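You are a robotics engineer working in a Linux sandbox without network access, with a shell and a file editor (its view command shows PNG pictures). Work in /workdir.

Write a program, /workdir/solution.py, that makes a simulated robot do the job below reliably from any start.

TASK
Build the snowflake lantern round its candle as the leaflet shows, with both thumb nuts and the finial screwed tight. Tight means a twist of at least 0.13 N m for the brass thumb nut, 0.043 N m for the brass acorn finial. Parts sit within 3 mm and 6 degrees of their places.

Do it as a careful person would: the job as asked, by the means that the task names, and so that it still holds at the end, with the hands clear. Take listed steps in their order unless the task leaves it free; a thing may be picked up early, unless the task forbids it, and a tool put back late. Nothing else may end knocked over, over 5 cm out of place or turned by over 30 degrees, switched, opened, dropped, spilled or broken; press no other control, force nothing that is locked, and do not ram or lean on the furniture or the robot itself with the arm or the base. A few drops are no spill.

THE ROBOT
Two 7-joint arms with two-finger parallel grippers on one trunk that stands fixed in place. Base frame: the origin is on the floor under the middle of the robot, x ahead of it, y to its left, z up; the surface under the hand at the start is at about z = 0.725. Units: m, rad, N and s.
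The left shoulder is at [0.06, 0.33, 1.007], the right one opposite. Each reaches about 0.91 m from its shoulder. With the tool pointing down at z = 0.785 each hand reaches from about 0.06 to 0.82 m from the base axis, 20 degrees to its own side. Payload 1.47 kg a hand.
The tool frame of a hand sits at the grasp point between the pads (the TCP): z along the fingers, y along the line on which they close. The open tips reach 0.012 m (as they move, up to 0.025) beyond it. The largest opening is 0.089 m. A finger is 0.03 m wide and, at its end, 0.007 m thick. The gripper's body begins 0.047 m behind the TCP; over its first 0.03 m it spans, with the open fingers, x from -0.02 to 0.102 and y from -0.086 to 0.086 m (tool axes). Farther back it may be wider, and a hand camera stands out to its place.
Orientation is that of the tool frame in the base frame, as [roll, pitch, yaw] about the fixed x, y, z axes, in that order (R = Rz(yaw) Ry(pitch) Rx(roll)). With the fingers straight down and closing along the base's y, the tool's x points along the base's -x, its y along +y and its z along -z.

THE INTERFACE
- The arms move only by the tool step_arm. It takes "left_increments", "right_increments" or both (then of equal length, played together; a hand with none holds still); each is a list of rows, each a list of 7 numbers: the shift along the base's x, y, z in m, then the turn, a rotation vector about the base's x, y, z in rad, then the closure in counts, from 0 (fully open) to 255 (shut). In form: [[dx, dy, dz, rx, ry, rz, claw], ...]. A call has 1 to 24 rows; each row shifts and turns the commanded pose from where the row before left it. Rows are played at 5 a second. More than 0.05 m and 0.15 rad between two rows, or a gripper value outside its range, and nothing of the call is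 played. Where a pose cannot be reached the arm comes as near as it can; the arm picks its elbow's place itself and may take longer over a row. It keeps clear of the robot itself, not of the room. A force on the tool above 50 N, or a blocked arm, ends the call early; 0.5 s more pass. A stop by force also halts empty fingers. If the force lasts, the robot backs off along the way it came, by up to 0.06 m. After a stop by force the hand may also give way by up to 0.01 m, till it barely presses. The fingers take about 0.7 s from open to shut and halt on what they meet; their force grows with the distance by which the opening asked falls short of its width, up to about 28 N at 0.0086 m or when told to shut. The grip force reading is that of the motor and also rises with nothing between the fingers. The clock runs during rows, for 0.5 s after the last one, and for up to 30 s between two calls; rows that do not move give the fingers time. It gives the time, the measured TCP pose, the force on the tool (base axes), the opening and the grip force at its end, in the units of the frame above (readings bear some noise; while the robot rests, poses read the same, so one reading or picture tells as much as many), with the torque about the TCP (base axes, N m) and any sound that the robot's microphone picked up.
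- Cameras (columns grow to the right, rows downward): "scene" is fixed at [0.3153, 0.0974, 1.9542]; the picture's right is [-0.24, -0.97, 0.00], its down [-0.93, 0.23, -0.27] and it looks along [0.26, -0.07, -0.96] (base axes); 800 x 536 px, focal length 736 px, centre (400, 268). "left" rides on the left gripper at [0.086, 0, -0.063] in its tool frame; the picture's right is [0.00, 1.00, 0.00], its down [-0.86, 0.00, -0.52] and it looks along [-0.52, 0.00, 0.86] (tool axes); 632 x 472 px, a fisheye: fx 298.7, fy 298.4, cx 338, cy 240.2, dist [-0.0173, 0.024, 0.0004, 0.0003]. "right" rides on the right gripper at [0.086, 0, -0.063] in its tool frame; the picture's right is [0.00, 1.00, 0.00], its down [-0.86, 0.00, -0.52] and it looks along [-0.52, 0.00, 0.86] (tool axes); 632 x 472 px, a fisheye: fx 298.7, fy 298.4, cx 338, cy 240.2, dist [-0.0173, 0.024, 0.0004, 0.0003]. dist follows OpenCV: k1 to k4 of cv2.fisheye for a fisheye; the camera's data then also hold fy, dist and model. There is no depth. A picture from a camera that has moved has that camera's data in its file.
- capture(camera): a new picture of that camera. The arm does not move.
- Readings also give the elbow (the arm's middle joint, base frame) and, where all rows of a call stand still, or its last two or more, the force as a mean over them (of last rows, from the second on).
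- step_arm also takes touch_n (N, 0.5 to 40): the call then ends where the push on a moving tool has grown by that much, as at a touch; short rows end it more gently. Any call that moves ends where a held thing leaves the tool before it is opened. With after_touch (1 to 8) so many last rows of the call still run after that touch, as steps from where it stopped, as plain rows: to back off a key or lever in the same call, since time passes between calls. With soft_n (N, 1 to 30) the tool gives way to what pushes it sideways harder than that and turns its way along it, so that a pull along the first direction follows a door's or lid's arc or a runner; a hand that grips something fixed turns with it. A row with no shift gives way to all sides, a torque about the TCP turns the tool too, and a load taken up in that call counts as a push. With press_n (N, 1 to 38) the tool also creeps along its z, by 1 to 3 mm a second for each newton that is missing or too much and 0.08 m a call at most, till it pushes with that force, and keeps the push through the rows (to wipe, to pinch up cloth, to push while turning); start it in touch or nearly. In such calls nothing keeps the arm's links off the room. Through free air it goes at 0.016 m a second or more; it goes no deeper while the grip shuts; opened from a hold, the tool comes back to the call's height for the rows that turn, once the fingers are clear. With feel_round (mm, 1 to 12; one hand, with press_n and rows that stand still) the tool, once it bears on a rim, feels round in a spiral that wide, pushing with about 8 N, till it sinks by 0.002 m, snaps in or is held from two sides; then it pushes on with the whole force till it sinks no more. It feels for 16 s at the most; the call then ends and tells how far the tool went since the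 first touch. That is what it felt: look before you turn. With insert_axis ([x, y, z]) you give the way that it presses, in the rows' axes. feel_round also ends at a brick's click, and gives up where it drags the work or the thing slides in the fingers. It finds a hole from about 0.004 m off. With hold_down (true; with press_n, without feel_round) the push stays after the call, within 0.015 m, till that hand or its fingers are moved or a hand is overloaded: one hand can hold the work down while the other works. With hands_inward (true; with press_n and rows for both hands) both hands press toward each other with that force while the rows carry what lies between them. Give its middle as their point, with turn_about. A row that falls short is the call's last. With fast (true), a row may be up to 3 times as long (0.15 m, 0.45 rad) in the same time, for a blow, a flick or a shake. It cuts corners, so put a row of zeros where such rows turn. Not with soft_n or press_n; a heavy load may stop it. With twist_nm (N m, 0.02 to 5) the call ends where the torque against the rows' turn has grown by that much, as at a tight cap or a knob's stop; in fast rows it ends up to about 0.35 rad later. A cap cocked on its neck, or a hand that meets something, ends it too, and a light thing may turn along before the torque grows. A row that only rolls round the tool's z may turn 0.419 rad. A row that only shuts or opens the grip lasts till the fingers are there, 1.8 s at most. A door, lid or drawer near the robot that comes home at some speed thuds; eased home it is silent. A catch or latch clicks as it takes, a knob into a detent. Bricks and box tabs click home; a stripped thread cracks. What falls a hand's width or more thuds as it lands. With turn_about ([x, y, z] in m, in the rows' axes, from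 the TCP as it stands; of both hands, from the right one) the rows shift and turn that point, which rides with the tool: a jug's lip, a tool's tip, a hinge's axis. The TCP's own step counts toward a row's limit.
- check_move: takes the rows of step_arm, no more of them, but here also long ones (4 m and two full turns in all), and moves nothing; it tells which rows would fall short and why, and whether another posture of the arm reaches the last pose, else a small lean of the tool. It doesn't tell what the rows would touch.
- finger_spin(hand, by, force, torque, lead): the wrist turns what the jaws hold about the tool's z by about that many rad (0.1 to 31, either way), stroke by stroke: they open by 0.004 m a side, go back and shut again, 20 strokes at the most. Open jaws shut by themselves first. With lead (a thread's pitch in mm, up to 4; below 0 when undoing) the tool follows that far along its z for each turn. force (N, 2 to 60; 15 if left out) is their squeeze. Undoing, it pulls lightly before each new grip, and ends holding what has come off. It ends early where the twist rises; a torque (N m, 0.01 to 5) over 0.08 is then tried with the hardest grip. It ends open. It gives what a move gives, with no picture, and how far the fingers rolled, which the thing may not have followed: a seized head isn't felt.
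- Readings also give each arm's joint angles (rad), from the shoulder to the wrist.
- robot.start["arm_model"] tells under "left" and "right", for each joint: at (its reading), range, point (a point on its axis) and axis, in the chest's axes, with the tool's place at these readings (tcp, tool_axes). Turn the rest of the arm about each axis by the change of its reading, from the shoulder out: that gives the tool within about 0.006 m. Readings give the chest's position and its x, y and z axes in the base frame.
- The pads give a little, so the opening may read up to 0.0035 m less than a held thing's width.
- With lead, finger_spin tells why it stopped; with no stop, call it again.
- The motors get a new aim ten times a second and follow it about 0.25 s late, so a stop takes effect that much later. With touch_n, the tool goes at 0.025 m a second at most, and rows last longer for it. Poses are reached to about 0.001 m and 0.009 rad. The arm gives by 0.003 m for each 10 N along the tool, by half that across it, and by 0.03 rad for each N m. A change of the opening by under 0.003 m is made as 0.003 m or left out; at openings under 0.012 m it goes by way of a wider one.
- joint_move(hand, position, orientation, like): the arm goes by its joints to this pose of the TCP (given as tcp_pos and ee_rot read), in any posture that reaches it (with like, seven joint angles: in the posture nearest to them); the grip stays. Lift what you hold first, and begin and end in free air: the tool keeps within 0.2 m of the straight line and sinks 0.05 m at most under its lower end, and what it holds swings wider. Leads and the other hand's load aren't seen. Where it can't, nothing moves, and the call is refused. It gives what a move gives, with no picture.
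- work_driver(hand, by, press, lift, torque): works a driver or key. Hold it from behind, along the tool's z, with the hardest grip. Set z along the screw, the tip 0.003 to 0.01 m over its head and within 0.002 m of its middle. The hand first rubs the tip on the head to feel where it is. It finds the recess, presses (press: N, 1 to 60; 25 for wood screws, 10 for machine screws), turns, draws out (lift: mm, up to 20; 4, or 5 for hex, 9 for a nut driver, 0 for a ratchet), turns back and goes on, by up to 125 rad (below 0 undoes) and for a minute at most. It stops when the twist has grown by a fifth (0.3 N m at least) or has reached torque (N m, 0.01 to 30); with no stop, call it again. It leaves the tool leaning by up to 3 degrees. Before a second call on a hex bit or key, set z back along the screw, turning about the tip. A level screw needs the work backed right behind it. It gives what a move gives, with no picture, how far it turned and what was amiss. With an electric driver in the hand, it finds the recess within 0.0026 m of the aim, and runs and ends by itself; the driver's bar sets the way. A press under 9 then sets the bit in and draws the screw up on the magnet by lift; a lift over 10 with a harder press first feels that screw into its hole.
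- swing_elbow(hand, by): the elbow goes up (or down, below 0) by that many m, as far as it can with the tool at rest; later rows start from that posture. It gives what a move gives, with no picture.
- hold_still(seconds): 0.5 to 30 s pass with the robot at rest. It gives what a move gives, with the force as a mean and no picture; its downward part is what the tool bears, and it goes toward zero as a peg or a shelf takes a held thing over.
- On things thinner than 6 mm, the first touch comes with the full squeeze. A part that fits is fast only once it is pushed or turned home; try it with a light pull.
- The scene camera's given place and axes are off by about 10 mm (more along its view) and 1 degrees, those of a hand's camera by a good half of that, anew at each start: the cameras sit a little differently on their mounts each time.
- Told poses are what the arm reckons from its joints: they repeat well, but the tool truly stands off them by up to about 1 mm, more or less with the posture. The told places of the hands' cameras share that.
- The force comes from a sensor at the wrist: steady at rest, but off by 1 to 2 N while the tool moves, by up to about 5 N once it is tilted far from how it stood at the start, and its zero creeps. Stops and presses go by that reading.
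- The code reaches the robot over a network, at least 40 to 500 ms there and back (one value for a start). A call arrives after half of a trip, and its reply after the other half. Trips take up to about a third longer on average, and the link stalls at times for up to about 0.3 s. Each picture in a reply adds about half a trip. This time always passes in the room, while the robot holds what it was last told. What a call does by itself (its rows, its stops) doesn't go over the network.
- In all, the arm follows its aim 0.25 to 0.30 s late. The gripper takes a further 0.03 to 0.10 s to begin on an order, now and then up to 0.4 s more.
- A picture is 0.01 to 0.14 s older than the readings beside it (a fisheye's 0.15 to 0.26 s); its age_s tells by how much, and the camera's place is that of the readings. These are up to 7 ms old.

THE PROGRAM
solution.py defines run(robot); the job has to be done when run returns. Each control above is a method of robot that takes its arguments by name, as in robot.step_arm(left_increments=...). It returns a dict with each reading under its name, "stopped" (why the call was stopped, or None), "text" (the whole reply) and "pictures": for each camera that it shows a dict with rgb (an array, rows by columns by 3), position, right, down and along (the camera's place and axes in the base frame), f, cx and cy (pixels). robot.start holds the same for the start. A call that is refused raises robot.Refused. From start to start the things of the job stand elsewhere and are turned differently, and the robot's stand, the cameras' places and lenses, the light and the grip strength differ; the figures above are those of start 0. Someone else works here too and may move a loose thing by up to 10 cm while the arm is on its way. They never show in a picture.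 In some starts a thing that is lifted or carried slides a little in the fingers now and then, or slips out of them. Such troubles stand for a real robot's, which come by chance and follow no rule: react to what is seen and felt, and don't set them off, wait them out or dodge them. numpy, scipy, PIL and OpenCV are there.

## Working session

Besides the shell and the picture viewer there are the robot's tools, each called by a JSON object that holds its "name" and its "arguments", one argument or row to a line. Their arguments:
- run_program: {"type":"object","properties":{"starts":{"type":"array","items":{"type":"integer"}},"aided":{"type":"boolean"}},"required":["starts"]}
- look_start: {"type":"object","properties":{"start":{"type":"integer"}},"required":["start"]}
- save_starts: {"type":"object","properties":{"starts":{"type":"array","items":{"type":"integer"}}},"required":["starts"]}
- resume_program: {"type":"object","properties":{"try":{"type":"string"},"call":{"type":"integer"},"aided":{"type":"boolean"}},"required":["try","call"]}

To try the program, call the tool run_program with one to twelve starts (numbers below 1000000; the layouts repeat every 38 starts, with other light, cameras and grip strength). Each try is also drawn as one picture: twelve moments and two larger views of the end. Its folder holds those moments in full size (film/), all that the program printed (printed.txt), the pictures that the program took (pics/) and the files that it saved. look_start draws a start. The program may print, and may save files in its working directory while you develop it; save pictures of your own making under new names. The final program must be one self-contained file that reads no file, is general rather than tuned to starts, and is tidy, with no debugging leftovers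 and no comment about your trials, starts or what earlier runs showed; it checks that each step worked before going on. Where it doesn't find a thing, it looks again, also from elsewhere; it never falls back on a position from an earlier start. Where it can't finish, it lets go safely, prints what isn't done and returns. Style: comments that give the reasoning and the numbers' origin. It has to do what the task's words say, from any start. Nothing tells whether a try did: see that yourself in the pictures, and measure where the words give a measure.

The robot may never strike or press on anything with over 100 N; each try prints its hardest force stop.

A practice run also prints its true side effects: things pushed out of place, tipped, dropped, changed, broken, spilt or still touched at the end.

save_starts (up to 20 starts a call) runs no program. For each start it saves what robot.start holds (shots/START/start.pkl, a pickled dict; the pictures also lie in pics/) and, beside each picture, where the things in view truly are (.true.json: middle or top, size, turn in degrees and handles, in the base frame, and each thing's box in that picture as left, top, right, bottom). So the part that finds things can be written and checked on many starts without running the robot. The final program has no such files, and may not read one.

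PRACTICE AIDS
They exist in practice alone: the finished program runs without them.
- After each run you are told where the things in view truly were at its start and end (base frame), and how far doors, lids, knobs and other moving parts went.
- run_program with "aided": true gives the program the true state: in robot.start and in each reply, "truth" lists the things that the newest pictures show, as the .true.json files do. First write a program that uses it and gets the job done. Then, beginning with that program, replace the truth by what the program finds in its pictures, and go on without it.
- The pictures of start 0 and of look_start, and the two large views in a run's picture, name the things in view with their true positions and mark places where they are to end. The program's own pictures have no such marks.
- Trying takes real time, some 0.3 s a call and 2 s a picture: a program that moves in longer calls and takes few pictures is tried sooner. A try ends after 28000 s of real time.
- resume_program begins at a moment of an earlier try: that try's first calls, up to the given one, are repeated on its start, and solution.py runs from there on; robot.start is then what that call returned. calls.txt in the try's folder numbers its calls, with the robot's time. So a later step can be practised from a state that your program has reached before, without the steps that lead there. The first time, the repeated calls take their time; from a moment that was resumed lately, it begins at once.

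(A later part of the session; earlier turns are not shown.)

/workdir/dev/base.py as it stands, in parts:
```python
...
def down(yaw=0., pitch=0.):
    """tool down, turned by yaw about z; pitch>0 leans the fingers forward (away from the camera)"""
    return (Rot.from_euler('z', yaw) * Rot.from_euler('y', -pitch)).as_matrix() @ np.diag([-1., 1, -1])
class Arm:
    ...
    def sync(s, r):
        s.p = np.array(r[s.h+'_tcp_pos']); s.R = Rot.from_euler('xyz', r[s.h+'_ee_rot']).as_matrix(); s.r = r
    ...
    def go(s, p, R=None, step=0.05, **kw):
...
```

{"name": "run_program", "arguments": {
  "starts": [0],
  "aided": true
}}

```text
start 0: the program ran to its end; ended at 47 s after 34 calls; force stops 0; side effects: none; picture: runs/004_start0/film.png
truly, at the start (base frame, m): red lantern frame middle [0.635, 0.005, 0.81], turned -100.0 degrees; cream church candle middle [0.729, -0.145, 0.772], turned -40.0 degrees; snowflake pane middle [0.609, 0.182, 0.793], turned -76.0 degrees; snowflake pane middle [0.655, 0.194, 0.793], turned -76.0 degrees; snowflake pane middle [0.698, 0.204, 0.793], turned -76.0 degrees; snowflake pane middle [0.744, 0.216, 0.793], turned -76.0 degrees; red top rim middle [0.773, -0.357, 0.731], turned -57.0 degrees; green lantern roof middle [0.737, 0.366, 0.761], turned -105.0 degrees; brass thumb nut middle [0.649, -0.198, 0.732], turned 110.0 degrees; brass thumb nut middle [0.606, -0.325, 0.732], turned -79.0 degrees; brass acorn finial middle [0.427, 0.007, 0.737], turned 121.0 degrees
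truly, at the end (base frame, m): red lantern frame middle [0.635, 0.005, 0.81], turned -100.0 degrees; cream church candle middle [0.729, -0.145, 0.772], turned -40.0 degrees; snowflake pane middle [0.609, 0.182, 0.793], turned -76.0 degrees; snowflake pane middle [0.655, 0.194, 0.793], turned -76.0 degrees; snowflake pane middle [0.698, 0.204, 0.793], turned -76.0 degrees; snowflake pane middle [0.744, 0.216, 0.793], turned -76.0 degrees; red top rim middle [0.773, -0.357, 0.731], turned -57.0 degrees; green lantern roof middle [0.737, 0.366, 0.761], turned -105.0 degrees; brass thumb nut middle [0.649, -0.198, 0.732], turned 110.0 degrees; brass thumb nut middle [0.606, -0.325, 0.732], turned -79.0 degrees; brass acorn finial middle [0.427, 0.007, 0.737], turned 121.0 degrees; pane holder middle [0.676, 0.199, 0.739], turned -76.0 degrees; snowflake lantern leaflet middle [0.929, 0.0, 0.858], turned -90.0 degrees
 [6.283, -0.349]
chest position: [0.0, 0.0, 1.007]
chest axes: [[1.0, 0.0, 0.0], [0.0, 1.0, 0.0], [0.0, 0.0, 1.0]] dict_keys([])
taken
off right [-0.0003 -0.0393 -0.0005] time_s: 7.3
left_tcp_pos: [0.4495, 0.6686, 1.0404]
left_ee_rot: [-3.14, -0.002, 3.141]
left_ft_force: [-0.1, 0.2, -0.2]
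left_wrist_torque: [-0.03, -0.01, -0.01]
left_opening: 0.0889
left_grasp_force: 0.0
left_joint angles: [-0.489, 0.131, -0.244, 1.676, 0.031, 1.34, 2.402]
left_elbow: [0.132, 0.3828
off right [-0.0404 -0.0392  0.0477] time_s: 8.9
left_tcp_pos: [0.4495, 0.6685, 1.0404]
left_ee_rot: [-3.14, -0.002, 3.141]
left_ft_force: [-0.1, 0.2, -0.4]
left_wrist_torque: [-0.04, -0.01, -0.01]
left_opening: 0.0889
left_grasp_force: 0.0
left_joint angles: [-0.489, 0.131, -0.244, 1.676, 0.031, 1.342, 2.402]
left_elbow: [0.132, 0.382
off right [ 0.0003 -0.002  -0.0007] time_s: 15.1
left_tcp_pos: [0.4495, 0.6686, 1.0404]
left_ee_rot: [-3.14, -0.002, 3.141]
left_ft_force: [-0.2, 0.0, -0.1]
left_wrist_torque: [0.0, -0.02, -0.01]
left_opening: 0.0889
left_grasp_force: 0.0
left_joint angles: [-0.489, 0.131, -0.244, 1.676, 0.031, 1.34, 2.402]
left_elbow: [0.132, 0.3828,
off right [-0.0022 -0.0009  0.0249] time_s: 17.7
left_tcp_pos: [0.4495, 0.6686, 1.0404]
left_ee_rot: [-3.14, -0.002, 3.141]
left_ft_force: [-0.1, -0.2, 0.0]
left_wrist_torque: [0.02, 0.0, -0.01]
left_opening: 0.0889
left_grasp_force: 0.1
left_joint angles: [-0.489, 0.131, -0.244, 1.676, 0.031, 1.34, 2.402]
left_elbow: [0.132, 0.3828, 
off right [ 0.0009 -0.0016  0.0009] time_s: 19.6
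left_tcp_pos: [0.4497, 0.6683, 1.0404]
left_ee_rot: [-3.14, -0.002, 3.139]
left_ft_force: [0.0, -0.3, 0.0]
left_wrist_torque: [0.05, -0.01, -0.01]
left_opening: 0.0889
left_grasp_force: 0.0
left_joint angles: [-0.489, 0.131, -0.244, 1.676, 0.031, 1.342, 2.402]
left_elbow: [0.133, 0.383,
off right [ 0.0107 -0.0858  0.0001] time_s: 22.0
left_tcp_pos: [0.4495, 0.6686, 1.0405]
left_ee_rot: [3.142, -0.002, 3.141]
left_ft_force: [-0.3, -0.1, 0.0]
left_wrist_torque: [0.01, -0.04, -0.01]
left_opening: 0.0889
left_grasp_force: 0.1
left_joint angles: [-0.489, 0.131, -0.244, 1.676, 0.031, 1.34, 2.402]
left_elbow: [0.132, 0.3831
off right [ 0.0088 -0.0825  0.0282] time_s: 23.7
left_tcp_pos: [0.4495, 0.6686, 1.0404]
left_ee_rot: [-3.14, -0.002, 3.141]
left_ft_force: [-0.2, -0.1, -0.1]
left_wrist_torque: [0.01, -0.03, 0.0]
left_opening: 0.0889
left_grasp_force: 0.1
left_joint angles: [-0.489, 0.131, -0.244, 1.676, 0.031, 1.34, 2.402]
left_elbow: [0.132, 0.3831,
taken
```

```bash
cd /workdir; ls runs/004_start0 runs/004_start0/*/; head -c 3500 runs/004_start0/printed.txt; cat runs/004_start0/calls.txt | cut -c1-250 | head -20
```

```text
runs/004_start0:
calls.txt
film
film.png
pics
printed.txt
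solution.py

runs/004_start0/film/:
00_0s.png
01_5s.png
02_12s.png
03_12s.png
04_18s.png
05_24s.png
06_29s.png
07_34s.png
08_39s.png
09_39s.png
10_46s.png
11_47s.png

runs/004_start0/pics/:
000_left.json
000_left.png
000_right.json
000_right.png
000_scene.json
000_scene.png
002_right.json
002_right.png
004_right.json
004_right.png
007_right.json
007_right.png
009_right.json
009_right.png
012_right.json
012_right.png
014_right.json
014_right.png
017_right.json
017_right.png
019_right.json
019_right.png
021_right.json
021_right.png
024_right.json
024_right.png
028_right.json
028_right.png
033_right.json
033_right.png
035_right.json
035_right.png
039_left.json
039_left.png
042_left.json
042_left.png
/workdir/runs/004_start0 ['.link', 'solution.py', 'printed.txt', 'pics'] True
[{'name': 'red lantern frame', 'centre': [0.635, 0.005, 0.81], 'size': [0.148, 0.148, 0.17], 'yaw': -100.0, 'tilt': 0, 'foot_top_z': [0.725, 0.895]}, {'name': 'cream church candle', 'centre': [0.729, -0.145, 0.772], 'size': [0.05, 0.05, 0.095], 'yaw': -40.0, 'tilt': 0, 'foot_top_z': [0.725, 0.82]}, {'name': 'snowflake pane', 'centre': [0.609, 0.182, 0.793], 'size': [0.103, 0.003, 0.124], 'yaw': -76.0, 'tilt': 2, 'foot_top_z': [0.731, 0.855]}, {'name': 'snowflake pane', 'centre': [0.655, 0.194, 0.793], 'size': [0.103, 0.003, 0.124], 'yaw': -76.0, 'tilt': 2, 'foot_top_z': [0.731, 0.855]}, {'name': 'snowflake pane', 'centre': [0.698, 0.204, 0.793], 'size': [0.103, 0.003, 0.124], 'yaw': -76.0, 'tilt': 2, 'foot_top_z': [0.731, 0.855]}, {'name': 'snowflake pane', 'centre': [0.744, 0.216, 0.793], 'size': [0.103, 0.003, 0.124], 'yaw': -76.0, 'tilt': 2, 'foot_top_z': [0.731, 0.855]}, {'name': 'red top rim', 'centre': [0.773, -0.357, 0.731], 'size': [0.142, 0.142, 0.012], 'yaw': -57.0, 'tilt': 0, 'foot_top_z': [0.725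, 0.737]}, {'name': 'green lantern roof', 'centre': [0.737, 0.366, 0.761], 'size': [0.092, 0.092, 0.072], 'yaw': -105.0, 'tilt': 0, 'foot_top_z': [0.725, 0.797]}, {'name': 'brass thumb nut', 'centre': [0.649, -0.198, 0.732], 'size': [0.021, 0.021, 0.014], 'yaw': 110.0, 'tilt': 0, 'foot_top_z': [0.725, 0.739]}, {'name': 'brass thumb nut', 'centre': [0.606, -0.325, 0.732], 'size': [0.021, 0.021, 0.014], 'yaw': -79.0, 'tilt': 0, 'foot_top_z': [0.725, 0.739]}, {'name': 'brass acorn finial', 'centre': [0.427, 0.007, 0.737], 'size': [0.023, 0.023, 0.038], 'yaw': 121.0, 'tilt': 85, 'foot_top_z': [0.724, 0.75]}]
time_s: 2.5
left_tcp_pos: [0.4496, 0.6685, 1.0404]
left_ee_rot: [-3.14, -0.002, 3.141]
left_ft_force: [-0.2, 0.1, -0.1]
left_wrist_torque: [-0.02, -0.02, 0.0]
left_opening: 0.0889
left_grasp_force: 0.0
left_joint angles: [-0.489, 0.131, -0.244, 1.676, 0.031, 1.342, 2.402]
left_elbow: [0.133, 0.3829, 1.291]
right_tcp_pos: [0.5998, -0.0494, 1.0508]
right_ee_rot: [-3.138, 0.298, 3.141]
right_ft_force: [0.1, 0.0, 0.1]
right_wrist_torque: [0.0, 0.03, 0.01]
right_opening: 0.0889
right_grasp_force: 0.0
right_joint angles: [1.346, 0.386, -0.995, 1.581, 0.22, 1.073, -2.789]
right_elbow: [0.133, -0.2069, 1.2681]
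right joints allow a turn about the tool's z of: [6.283, -0.349]
chest position: [0.0, 0.0, 1.007]
chest axes: [[1.0, 0.0, 0.0], [0.0, 1.0, 0.0], [0.0, 0.0, 1.0]] dict_keys([])
taken
off right [-0.0003 -0.0393 -0.0005] time_s: 7.3
left_tcp_pos: [0.4495, 0.6686, 1.0404]
left_ee_rot: [-3.14, -0.002, 3.141]
left_ft_force: [-0.1, 0.2, -0.2]
left_wrist_torque: [-0.03, -0.01, -0.01]
left_opening: 0.0889
left_grasp_force: 0.0
left_joint angles: [-0.489, 0.131, -0.244, 1.676, 0.031, 1.34, 2.402]
left_elbow: [0.132, 0.3828
off right [-0.0404 -0.0392  0.0477] time_s: 8.9
left_tcp_pos: [0.4495, 0.6685, 1.0404]
left_ee_rot: [-3.14, -0.002, 3.141]
left_ft_force: [-0.1, 0.2, -0.4]
left_wrist_torque: [-0.04, -0.01, -0.01]
left_opening: 0.0889
left_grasp_force: 0.0
left_joint angles: [-0.489, 0.131, -0.244, 1.676, 0.031, 1.342, 2.402]
left_elbow: [0.132, 0.382
off right [ 0.0003 -0.002  -0.0007] time_s: 15.1
left_tcp_pos: [0.4495, 0.6686, 1.0404]
left_ee_rot: [-3.14, -0.002, 3.141]
left_ft_force: [-0.2, 0.0, -0.1]
left_wrist_torque: [0.0, -0.02, -0.01]
left_opening: 0.0889
left_grasp_force: 0.0
left_joint angles: [-0.489, 0.131, -0.244, 1.676, 0.031, 1.34, 2.402]
left_elbow: 1 2.5 s step_arm
2 2.9 s capture
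3 4.7 s step_arm
4 5.1 s capture
5 7.3 s step_arm
6 7.6 s capture
7 8.9 s step_arm
8 9.3 s capture
9 12.0 s step_arm
10 12.3 s capture
11 15.1 s step_arm
12 15.4 s capture
13 17.7 s step_arm
14 18.1 s capture
15 19.6 s step_arm
16 20.0 s capture
17 22.0 s step_arm
18 22.4 s capture
19 23.7 s step_arm
20 24.0 s capture
```

View /workdir/runs/004_start0/film.png

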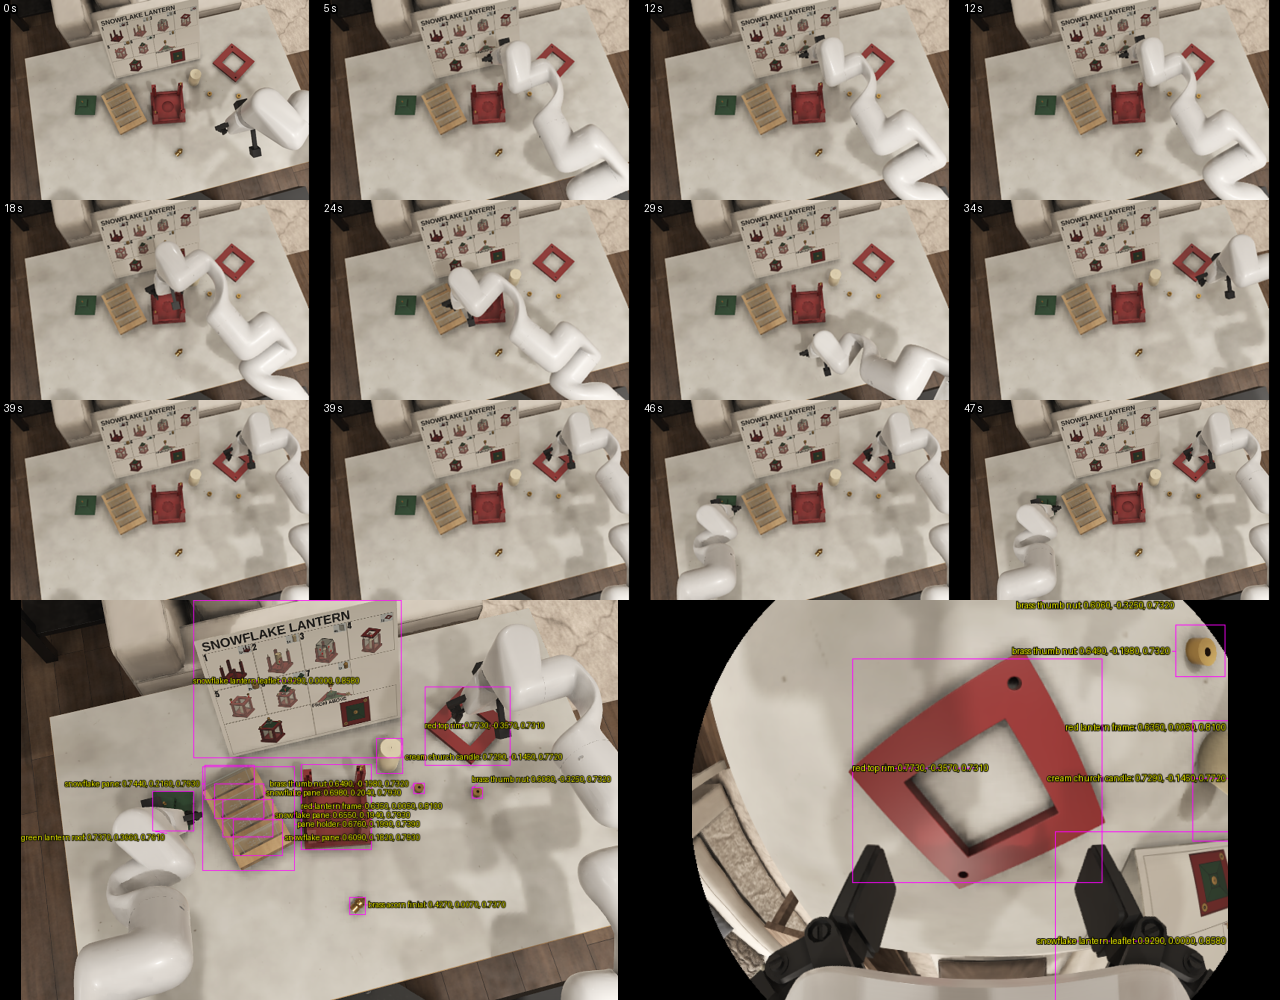

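```bash
cd /workdir; cat > dev/mv.py <<'E'
import cv2,numpy as np,sys,glob
# usage: mv.py out cols scale [crop x0,y0,x1,y1|-] files...
out,cols,sc,crop=sys.argv[1],int(sys.argv[2]),float(sys.argv[3]),sys.argv[4]
ims=[]
for f in sys.argv[5:]:
    im=cv2.imread(f)
    if crop!='-':
        x0,y0,x1,y1=map(int,crop.split(',')); im=im[y0:y1,x0:x1]
    if 'rot' in out: im=im[::-1,::-1].copy()
    im=cv2.resize(im,None,fx=sc,fy=sc,interpolation=cv2.INTER_CUBIC if sc>1 else cv2.INTER_AREA)
    cv2.putText(im,f.split('/')[-1][:-4],(5,15),0,.5,(0,255,255),1)
    ims.append(im)
H=max(i.shape[0] for i in ims);W=max(i.shape[1] for i in ims)
ims=[cv2.copyMakeBorder(i,0,H-i.shape[0],0,W-i.shape[1],0) for i in ims]
while len(ims)%cols: ims.append(ims[0]*0)
cv2.imwrite('view/'+out,np.vstack([np.hstack(ims[i:i+cols]) for i in range(0,len(ims),cols)]),[1,90])
E
P=runs/004_start0/pics; python3 dev/mv.py rot.jpg 2 1.4 - $P/004_right.png $P/007_right.png $P/009_right.png $P/012_right.png; grep -v -E "^(left|chest|right_(ft|wrist|open|grasp))" runs/004_start0/printed.txt | tail -n +10 | cut -c1-200 | head -30
```

```text
off right [-0.0003 -0.0393 -0.0005] time_s: 7.3
off right [-0.0404 -0.0392  0.0477] time_s: 8.9
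off right [ 0.0003 -0.002  -0.0007] time_s: 15.1
off right [-0.0022 -0.0009  0.0249] time_s: 17.7
off right [ 0.0009 -0.0016  0.0009] time_s: 19.6
off right [ 0.0107 -0.0858  0.0001] time_s: 22.0
off right [ 0.0088 -0.0825  0.0282] time_s: 23.7
taken
```

View /workdir/view/rot.jpg

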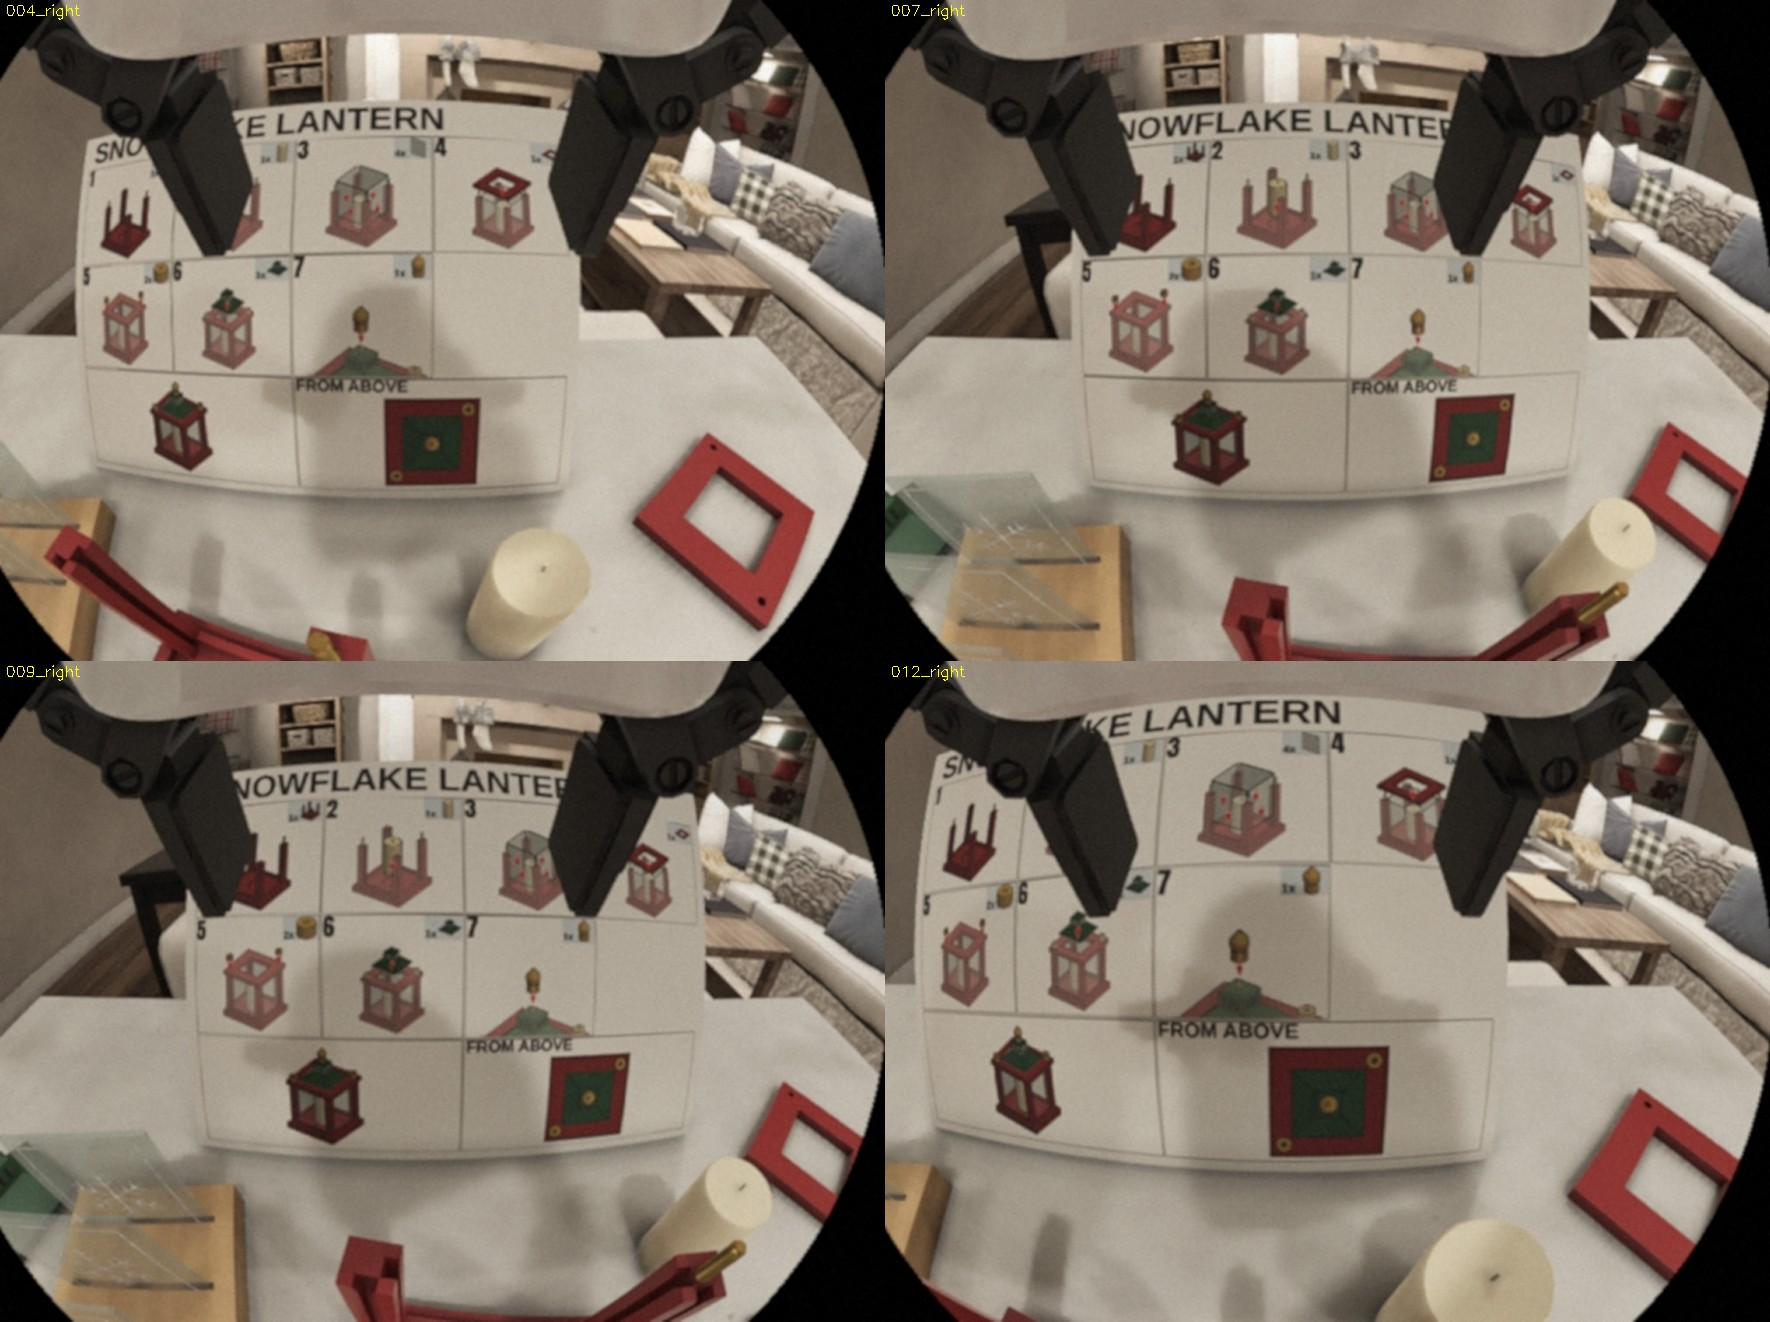

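```bash
cd /workdir; P=runs/004_start0/pics; python3 dev/mv.py rot.jpg 2 1.4 - $P/014_right.png $P/017_right.png $P/019_right.png $P/021_right.png;  python3 dev/mv.py rot2.jpg 2 2.5 180,100,500,360 $P/028_right.png $P/033_right.png $P/039_left.png $P/042_left.png
```

```text
(no output)
```

View /workdir/view/rot.jpg

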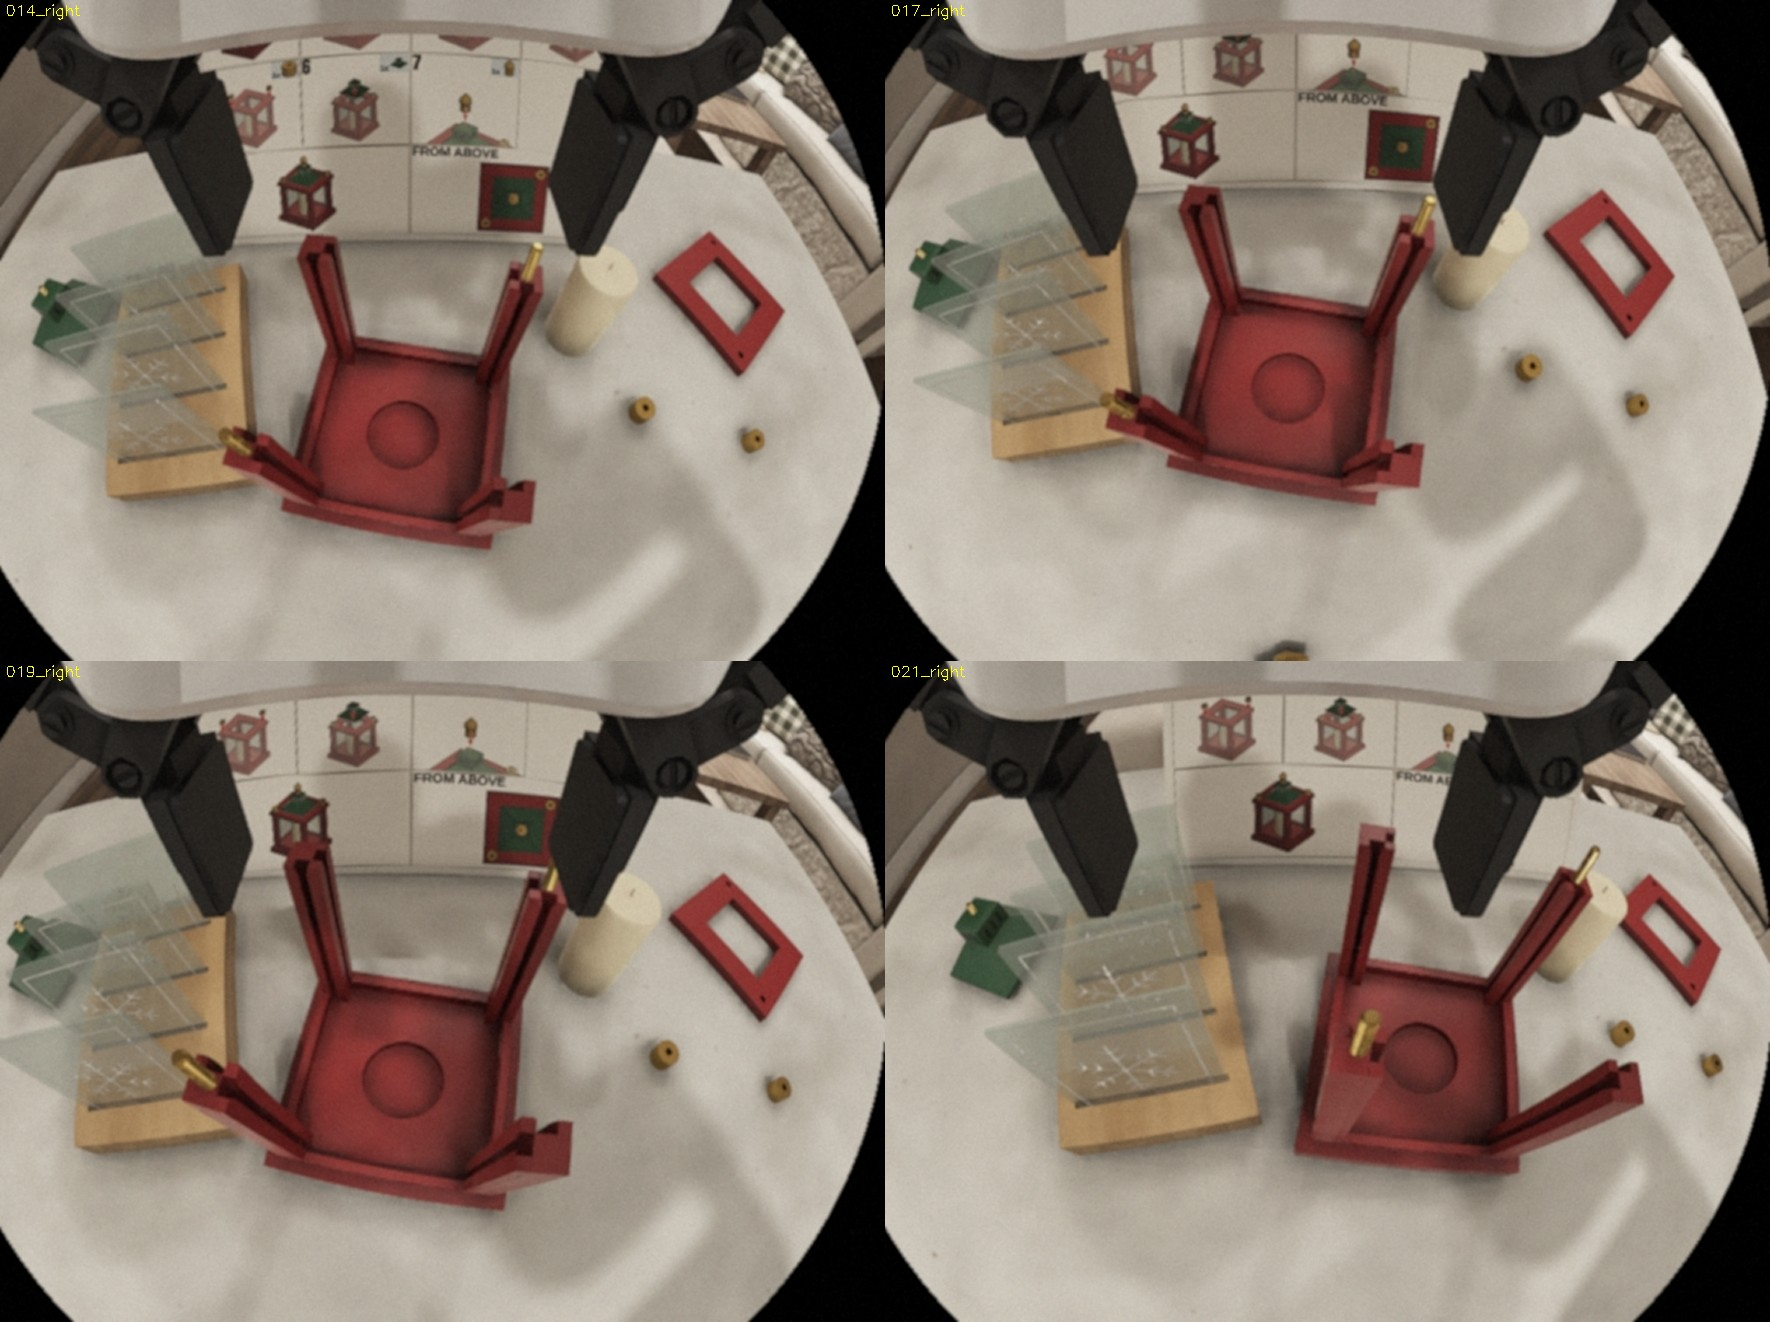

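View /workdir/view/rot2.jpg

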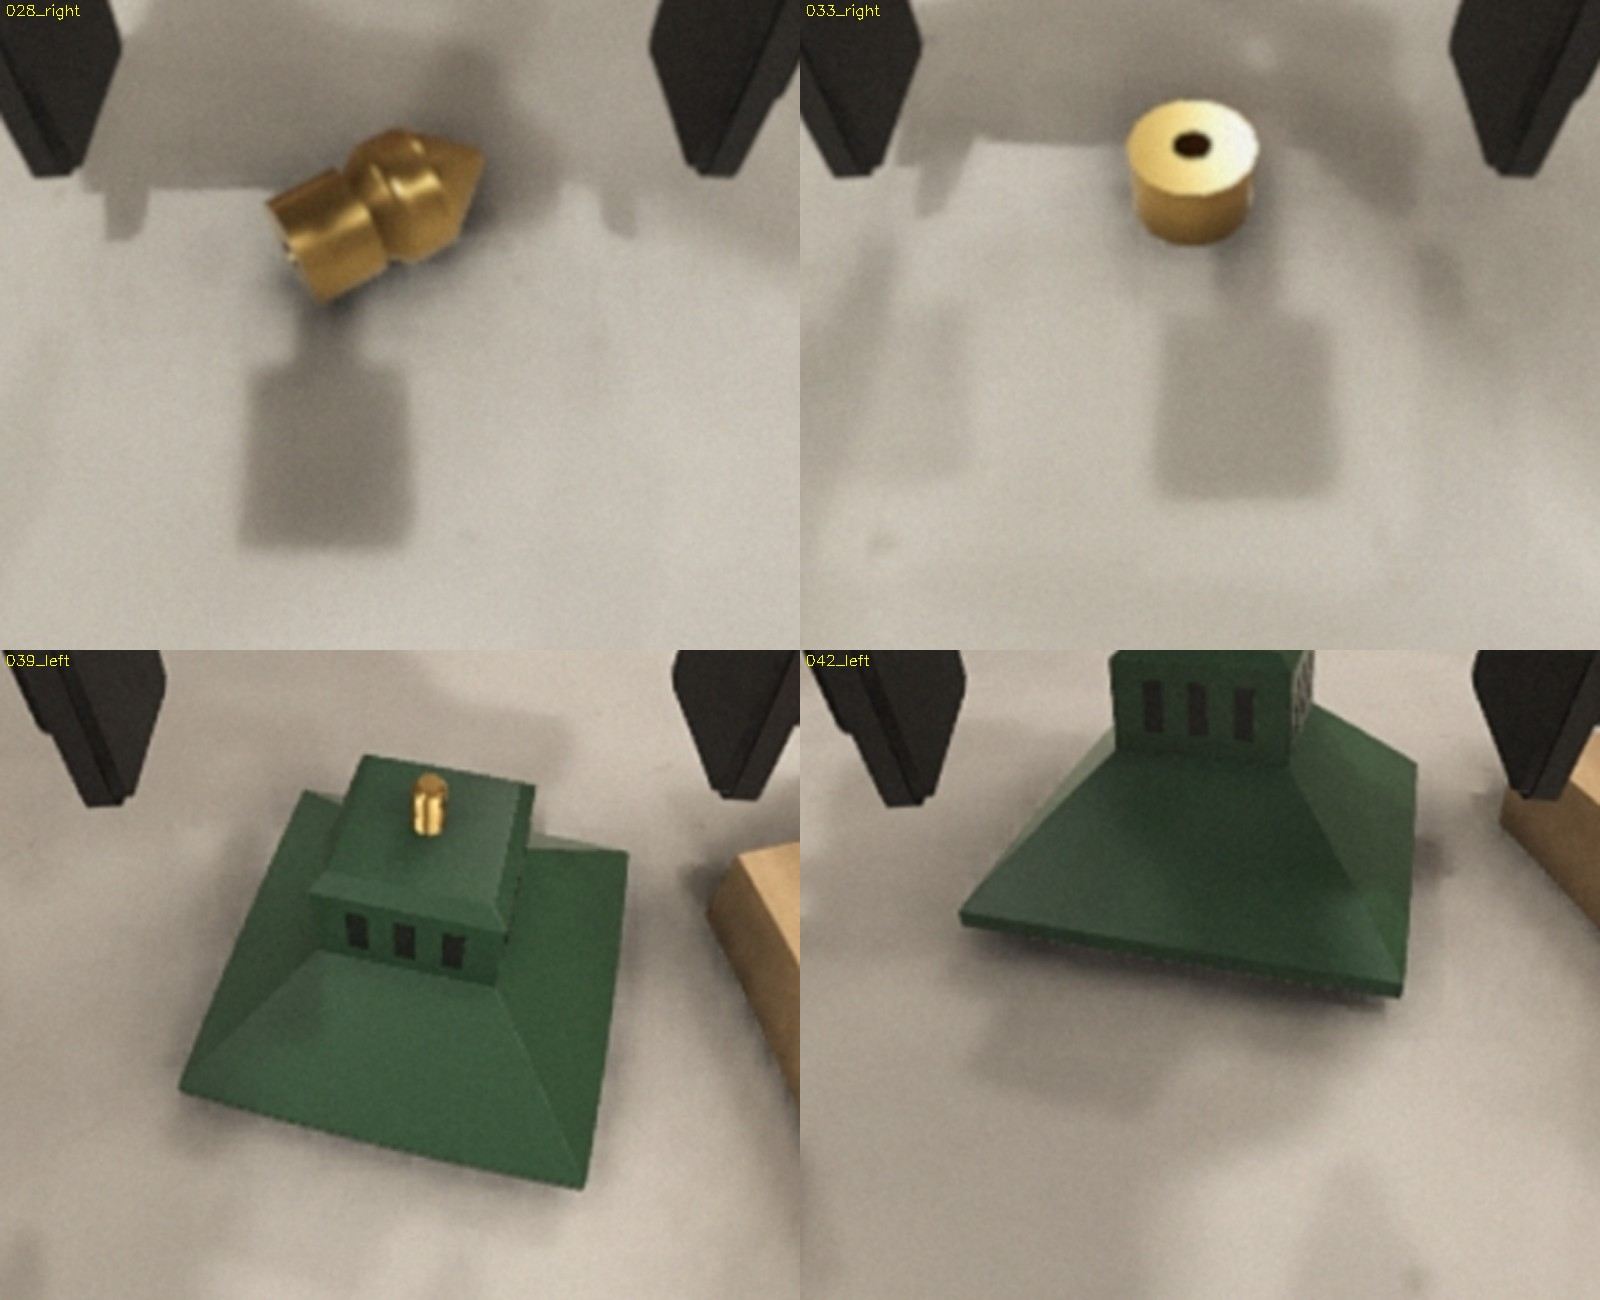

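```bash
cd /workdir; cat > dev/top.py <<'E'
import cv2,numpy as np,pickle
ims=[]
for s in range(38):
    d=pickle.load(open(f'shots/{s}/start.pkl','rb')); P=d['pictures']['scene']
    xs=np.arange(1.1,0.12,-.0042); ys=np.arange(.68,-.7,-.0042)
    X,Y=np.meshgrid(xs,ys,indexing='ij')
    q=np.stack([X,Y,X*0+.735],-1)-P['position']
    u=P['cx']+P['f']*(q@P['right'])/(q@P['along']); v=P['cy']+P['f']*(q@P['down'])/(q@P['along'])
    im=cv2.remap(cv2.GaussianBlur(P['rgb'][...,::-1].copy(),(0,0),.8),u.astype('f4'),v.astype('f4'),1)
    cv2.putText(im,str(s),(5,20),0,.7,(0,255,255),2)
    for sy in (.33,-.33):
        cv2.circle(im,(int((.68-sy)/.0042),int((1.1-.06)/.0042)),int(.7/.0042),(255,0,0),1)
    ims.append(im)
    print(s,np.round(P['position'],2),round(P['f']),[ (d['pictures'][h]['f'],d['pictures'][h]['cx'],d['pictures'][h]['cy']) for h in ('left','right')][0],d['arm_model']['left']['point'][0],d['chest position'],np.round(d['left_tcp_pos'],2),np.round(d['right_tcp_pos'],2)) if s%4==0 else 0
ims+= [ims[0]*0]*2
cv2.imwrite('view/top.jpg',np.vstack([np.hstack(ims[i:i+5]) for i in range(0,40,5)]),[1,90])
E
python3 dev/top.py
```

```text
0 [0.32 0.1  1.95] 736 (298.7, 338.0, 240.2) [0.06, 0.33, 0.0] [0.0, 0.0, 1.007] [0.45 0.67 1.04] [ 0.43 -0.17  1.07]
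4 [0.34 0.28 1.9 ] 670 (298.7, 338.0, 240.2) [0.06, 0.33, 0.0] [0.0001, 0.0, 1.0069] [0.3  0.65 1.09] [ 0.45 -0.12  1.06]
8 [0.26 0.14 1.95] 736 (298.7, 338.0, 240.2) [0.06, 0.33, 0.0] [-0.0001, -0.0, 1.007] [0.32 0.63 1.03] [ 0.44 -0.15  1.  ]
12 [ 0.34 -0.14  1.78] 663 (298.7, 338.0, 240.2) [0.06, 0.33, 0.0] [-0.0001, 0.0001, 1.007] [0.49 0.1  1.04] [ 0.4  -0.23  1.07]
16 [0.28 0.22 1.9 ] 736 (298.7, 338.0, 240.2) [0.06, 0.33, 0.0] [0.0, 0.0001, 1.0071] [0.35 0.61 1.05] [ 0.37 -0.13  1.09]
20 [ 0.26 -0.01  1.85] 664 (298.7, 338.0, 240.2) [0.06, 0.33, 0.0] [0.0, -0.0002, 1.0071] [0.42 0.2  1.04] [ 0.43 -0.17  1.  ]
24 [0.26 0.8  1.41] 630 (298.7, 338.0, 240.2) [0.06, 0.33, 0.0] [-0.0001, 0.0001, 1.007] [0.43 0.16 1.02] [ 0.44 -0.25  0.99]
28 [0.28 0.63 1.64] 654 (298.7, 338.0, 240.2) [0.06, 0.33, 0.0] [-0.0001, 0.0, 1.0069] [0.42 0.2  1.04] [ 0.45 -0.12  1.05]
32 [0.26 1.06 1.7 ] 736 (298.7, 338.0, 240.2) [0.06, 0.33, 0.0] [-0.0001, 0.0, 1.0069] [0.42 0.19 1.06] [ 0.38 -0.58  1.06]
36 [0.21 0.49 1.79] 625 (298.7, 338.0, 240.2) [0.06, 0.33, 0.0] [-0.0001, 0.0, 1.0072] [0.42 0.51 1.06] [ 0.43 -0.32  1.02]
```

View /workdir/view/top.jpg

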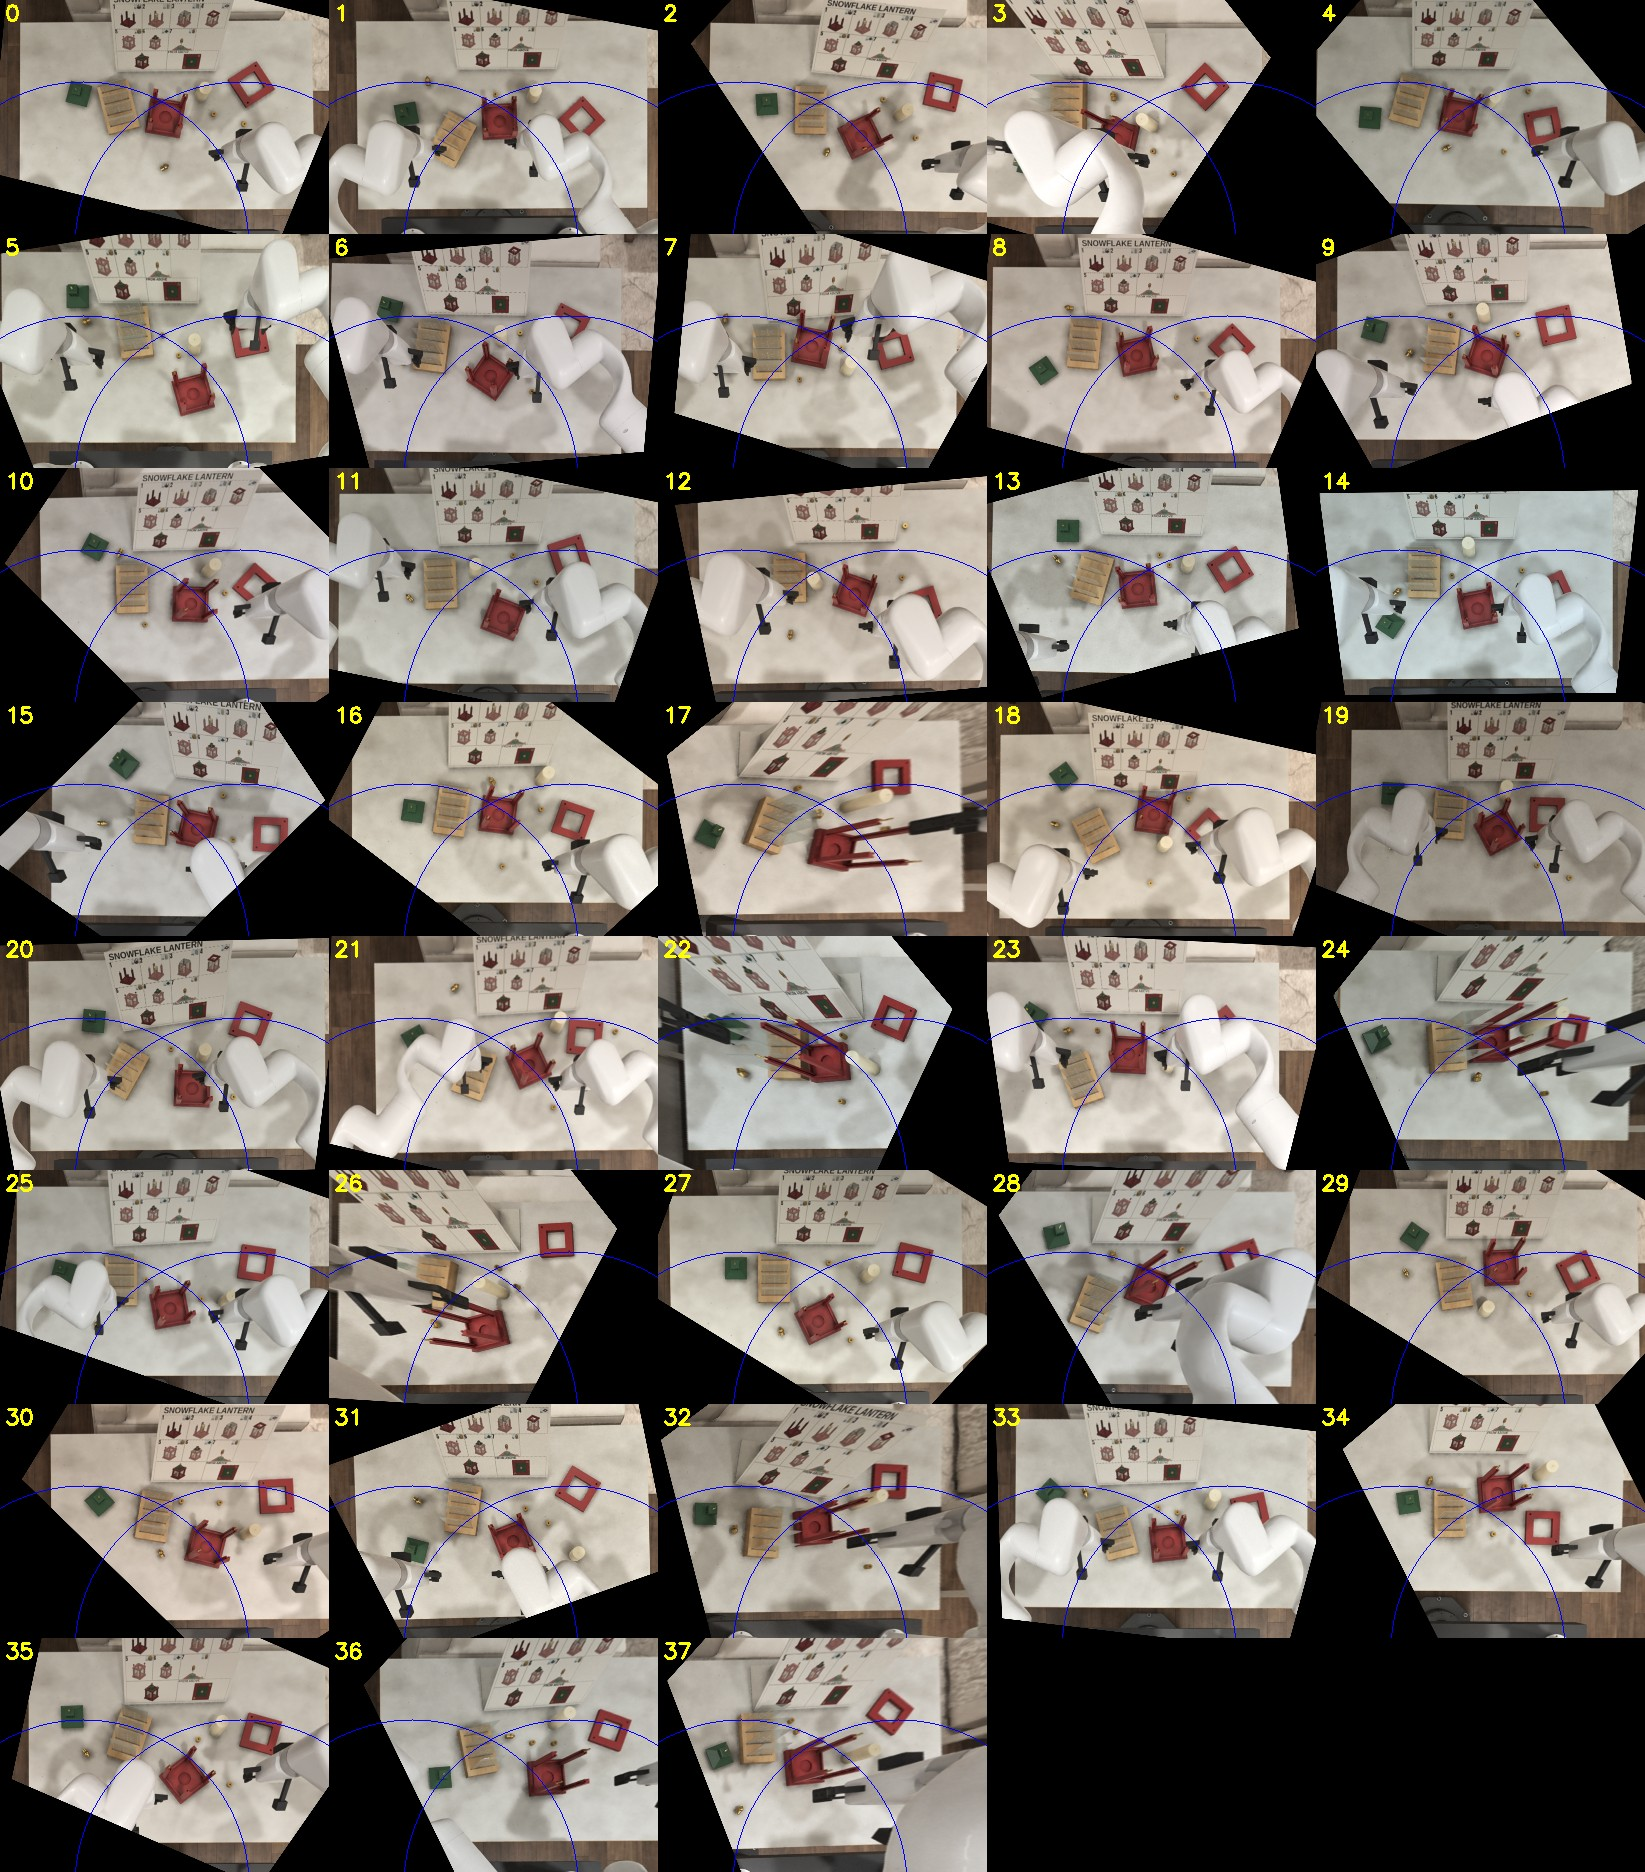

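```bash
cd /workdir; cat >> dev/base.py <<'E'
SH=[]
def snap(A, tag):
    r = A.robot.capture(camera=A.h)
    SH.append(dict(tag=tag, h=A.h, pic=r['pictures'][A.h], p=A.r[A.h+'_tcp_pos'], e=A.r[A.h+'_ee_rot'], q=A.r[A.h+'_joint angles'], op=A.r[A.h+'_opening'], keys=list(r.keys())))
    pickle.dump(SH, open('shots.pkl','wb'))
def still(A, n=1):
    r = A.robot.step_arm(**{A.h+'_increments': [[0,0,0,0,0,0,A.claw]]*n}); A.sync(r); return r
E
cat dev/base.py > solution.py; cat >> solution.py <<'E'
def run(robot):
    T = {t['name']:t for t in robot.start['truth']}
    c = np.array(T['red lantern frame']['centre']); c[2]=0
    A = Arm(robot,'right',robot.start); L = Arm(robot,'left',robot.start)
    A.go([0.35,-0.45,1.05]); L.go([0.35,0.45,1.05])
    A.go([0.45,-0.2,1.0])
    def show(t): print(t, A.r['time_s'], A.r['right_tcp_pos'], A.r['right_ee_rot'], A.r['right_ft_force'])
    show('arr')
    for i in range(3): still(A); show('still')
    for d in ([.0003,0,0],)*5+([-.0003,0,0],)*5+([0,.0003,0],)*4+([0,-.0003,0],)*4:
        A.sync(robot.step_arm(right_increments=[[*d,0,0,0,0]])); show(str(d))
    for d in (.003,)*4+(-.003,)*4:
        A.sync(robot.step_arm(right_increments=[[0,0,0,0,0,d,0]])); show(str(d))
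    print(robot.check_move(right_increments=[[0,0,0,0,0,1.5,0],[0,0,0,0,0,-3,0],[.5,0,0,0,0,0,0]]))
    for X,sg in ((A,1),(L,-1)):
        for yaw,pitch,dx,dy,z in [(0,0,0,0,1.0),(0,0,.06,0,.93),(0,0,.04,.05,.92),(0,0,.04,-.05,.92),(0,.5,-.06,0,.93),(0,.8,-.14,0,.86),(0,0,0,0,.97),(-.8,0,.04,0,.93),(-1.57,0,.04,0,.93),(-2.3,0,.04,0,.95),(-3.0,0,0.04,0,.93),(-1.57,0,0,0,1.0),(0.3,0,0.1,0,1.0)]:
            R=down(-sg*yaw,pitch); Rz=Rot.from_euler('z',-sg*yaw).as_matrix()
            X.go(c+Rz@[dx,dy,0]+[0,0,z],R); still(X,2); snap(X,'frame'); print(X.h,yaw,X.r[X.h+'_joint angles'])
        X.go([0.35,-sg*0.45,1.05],down(0))
E
```

```text
(no output)
```

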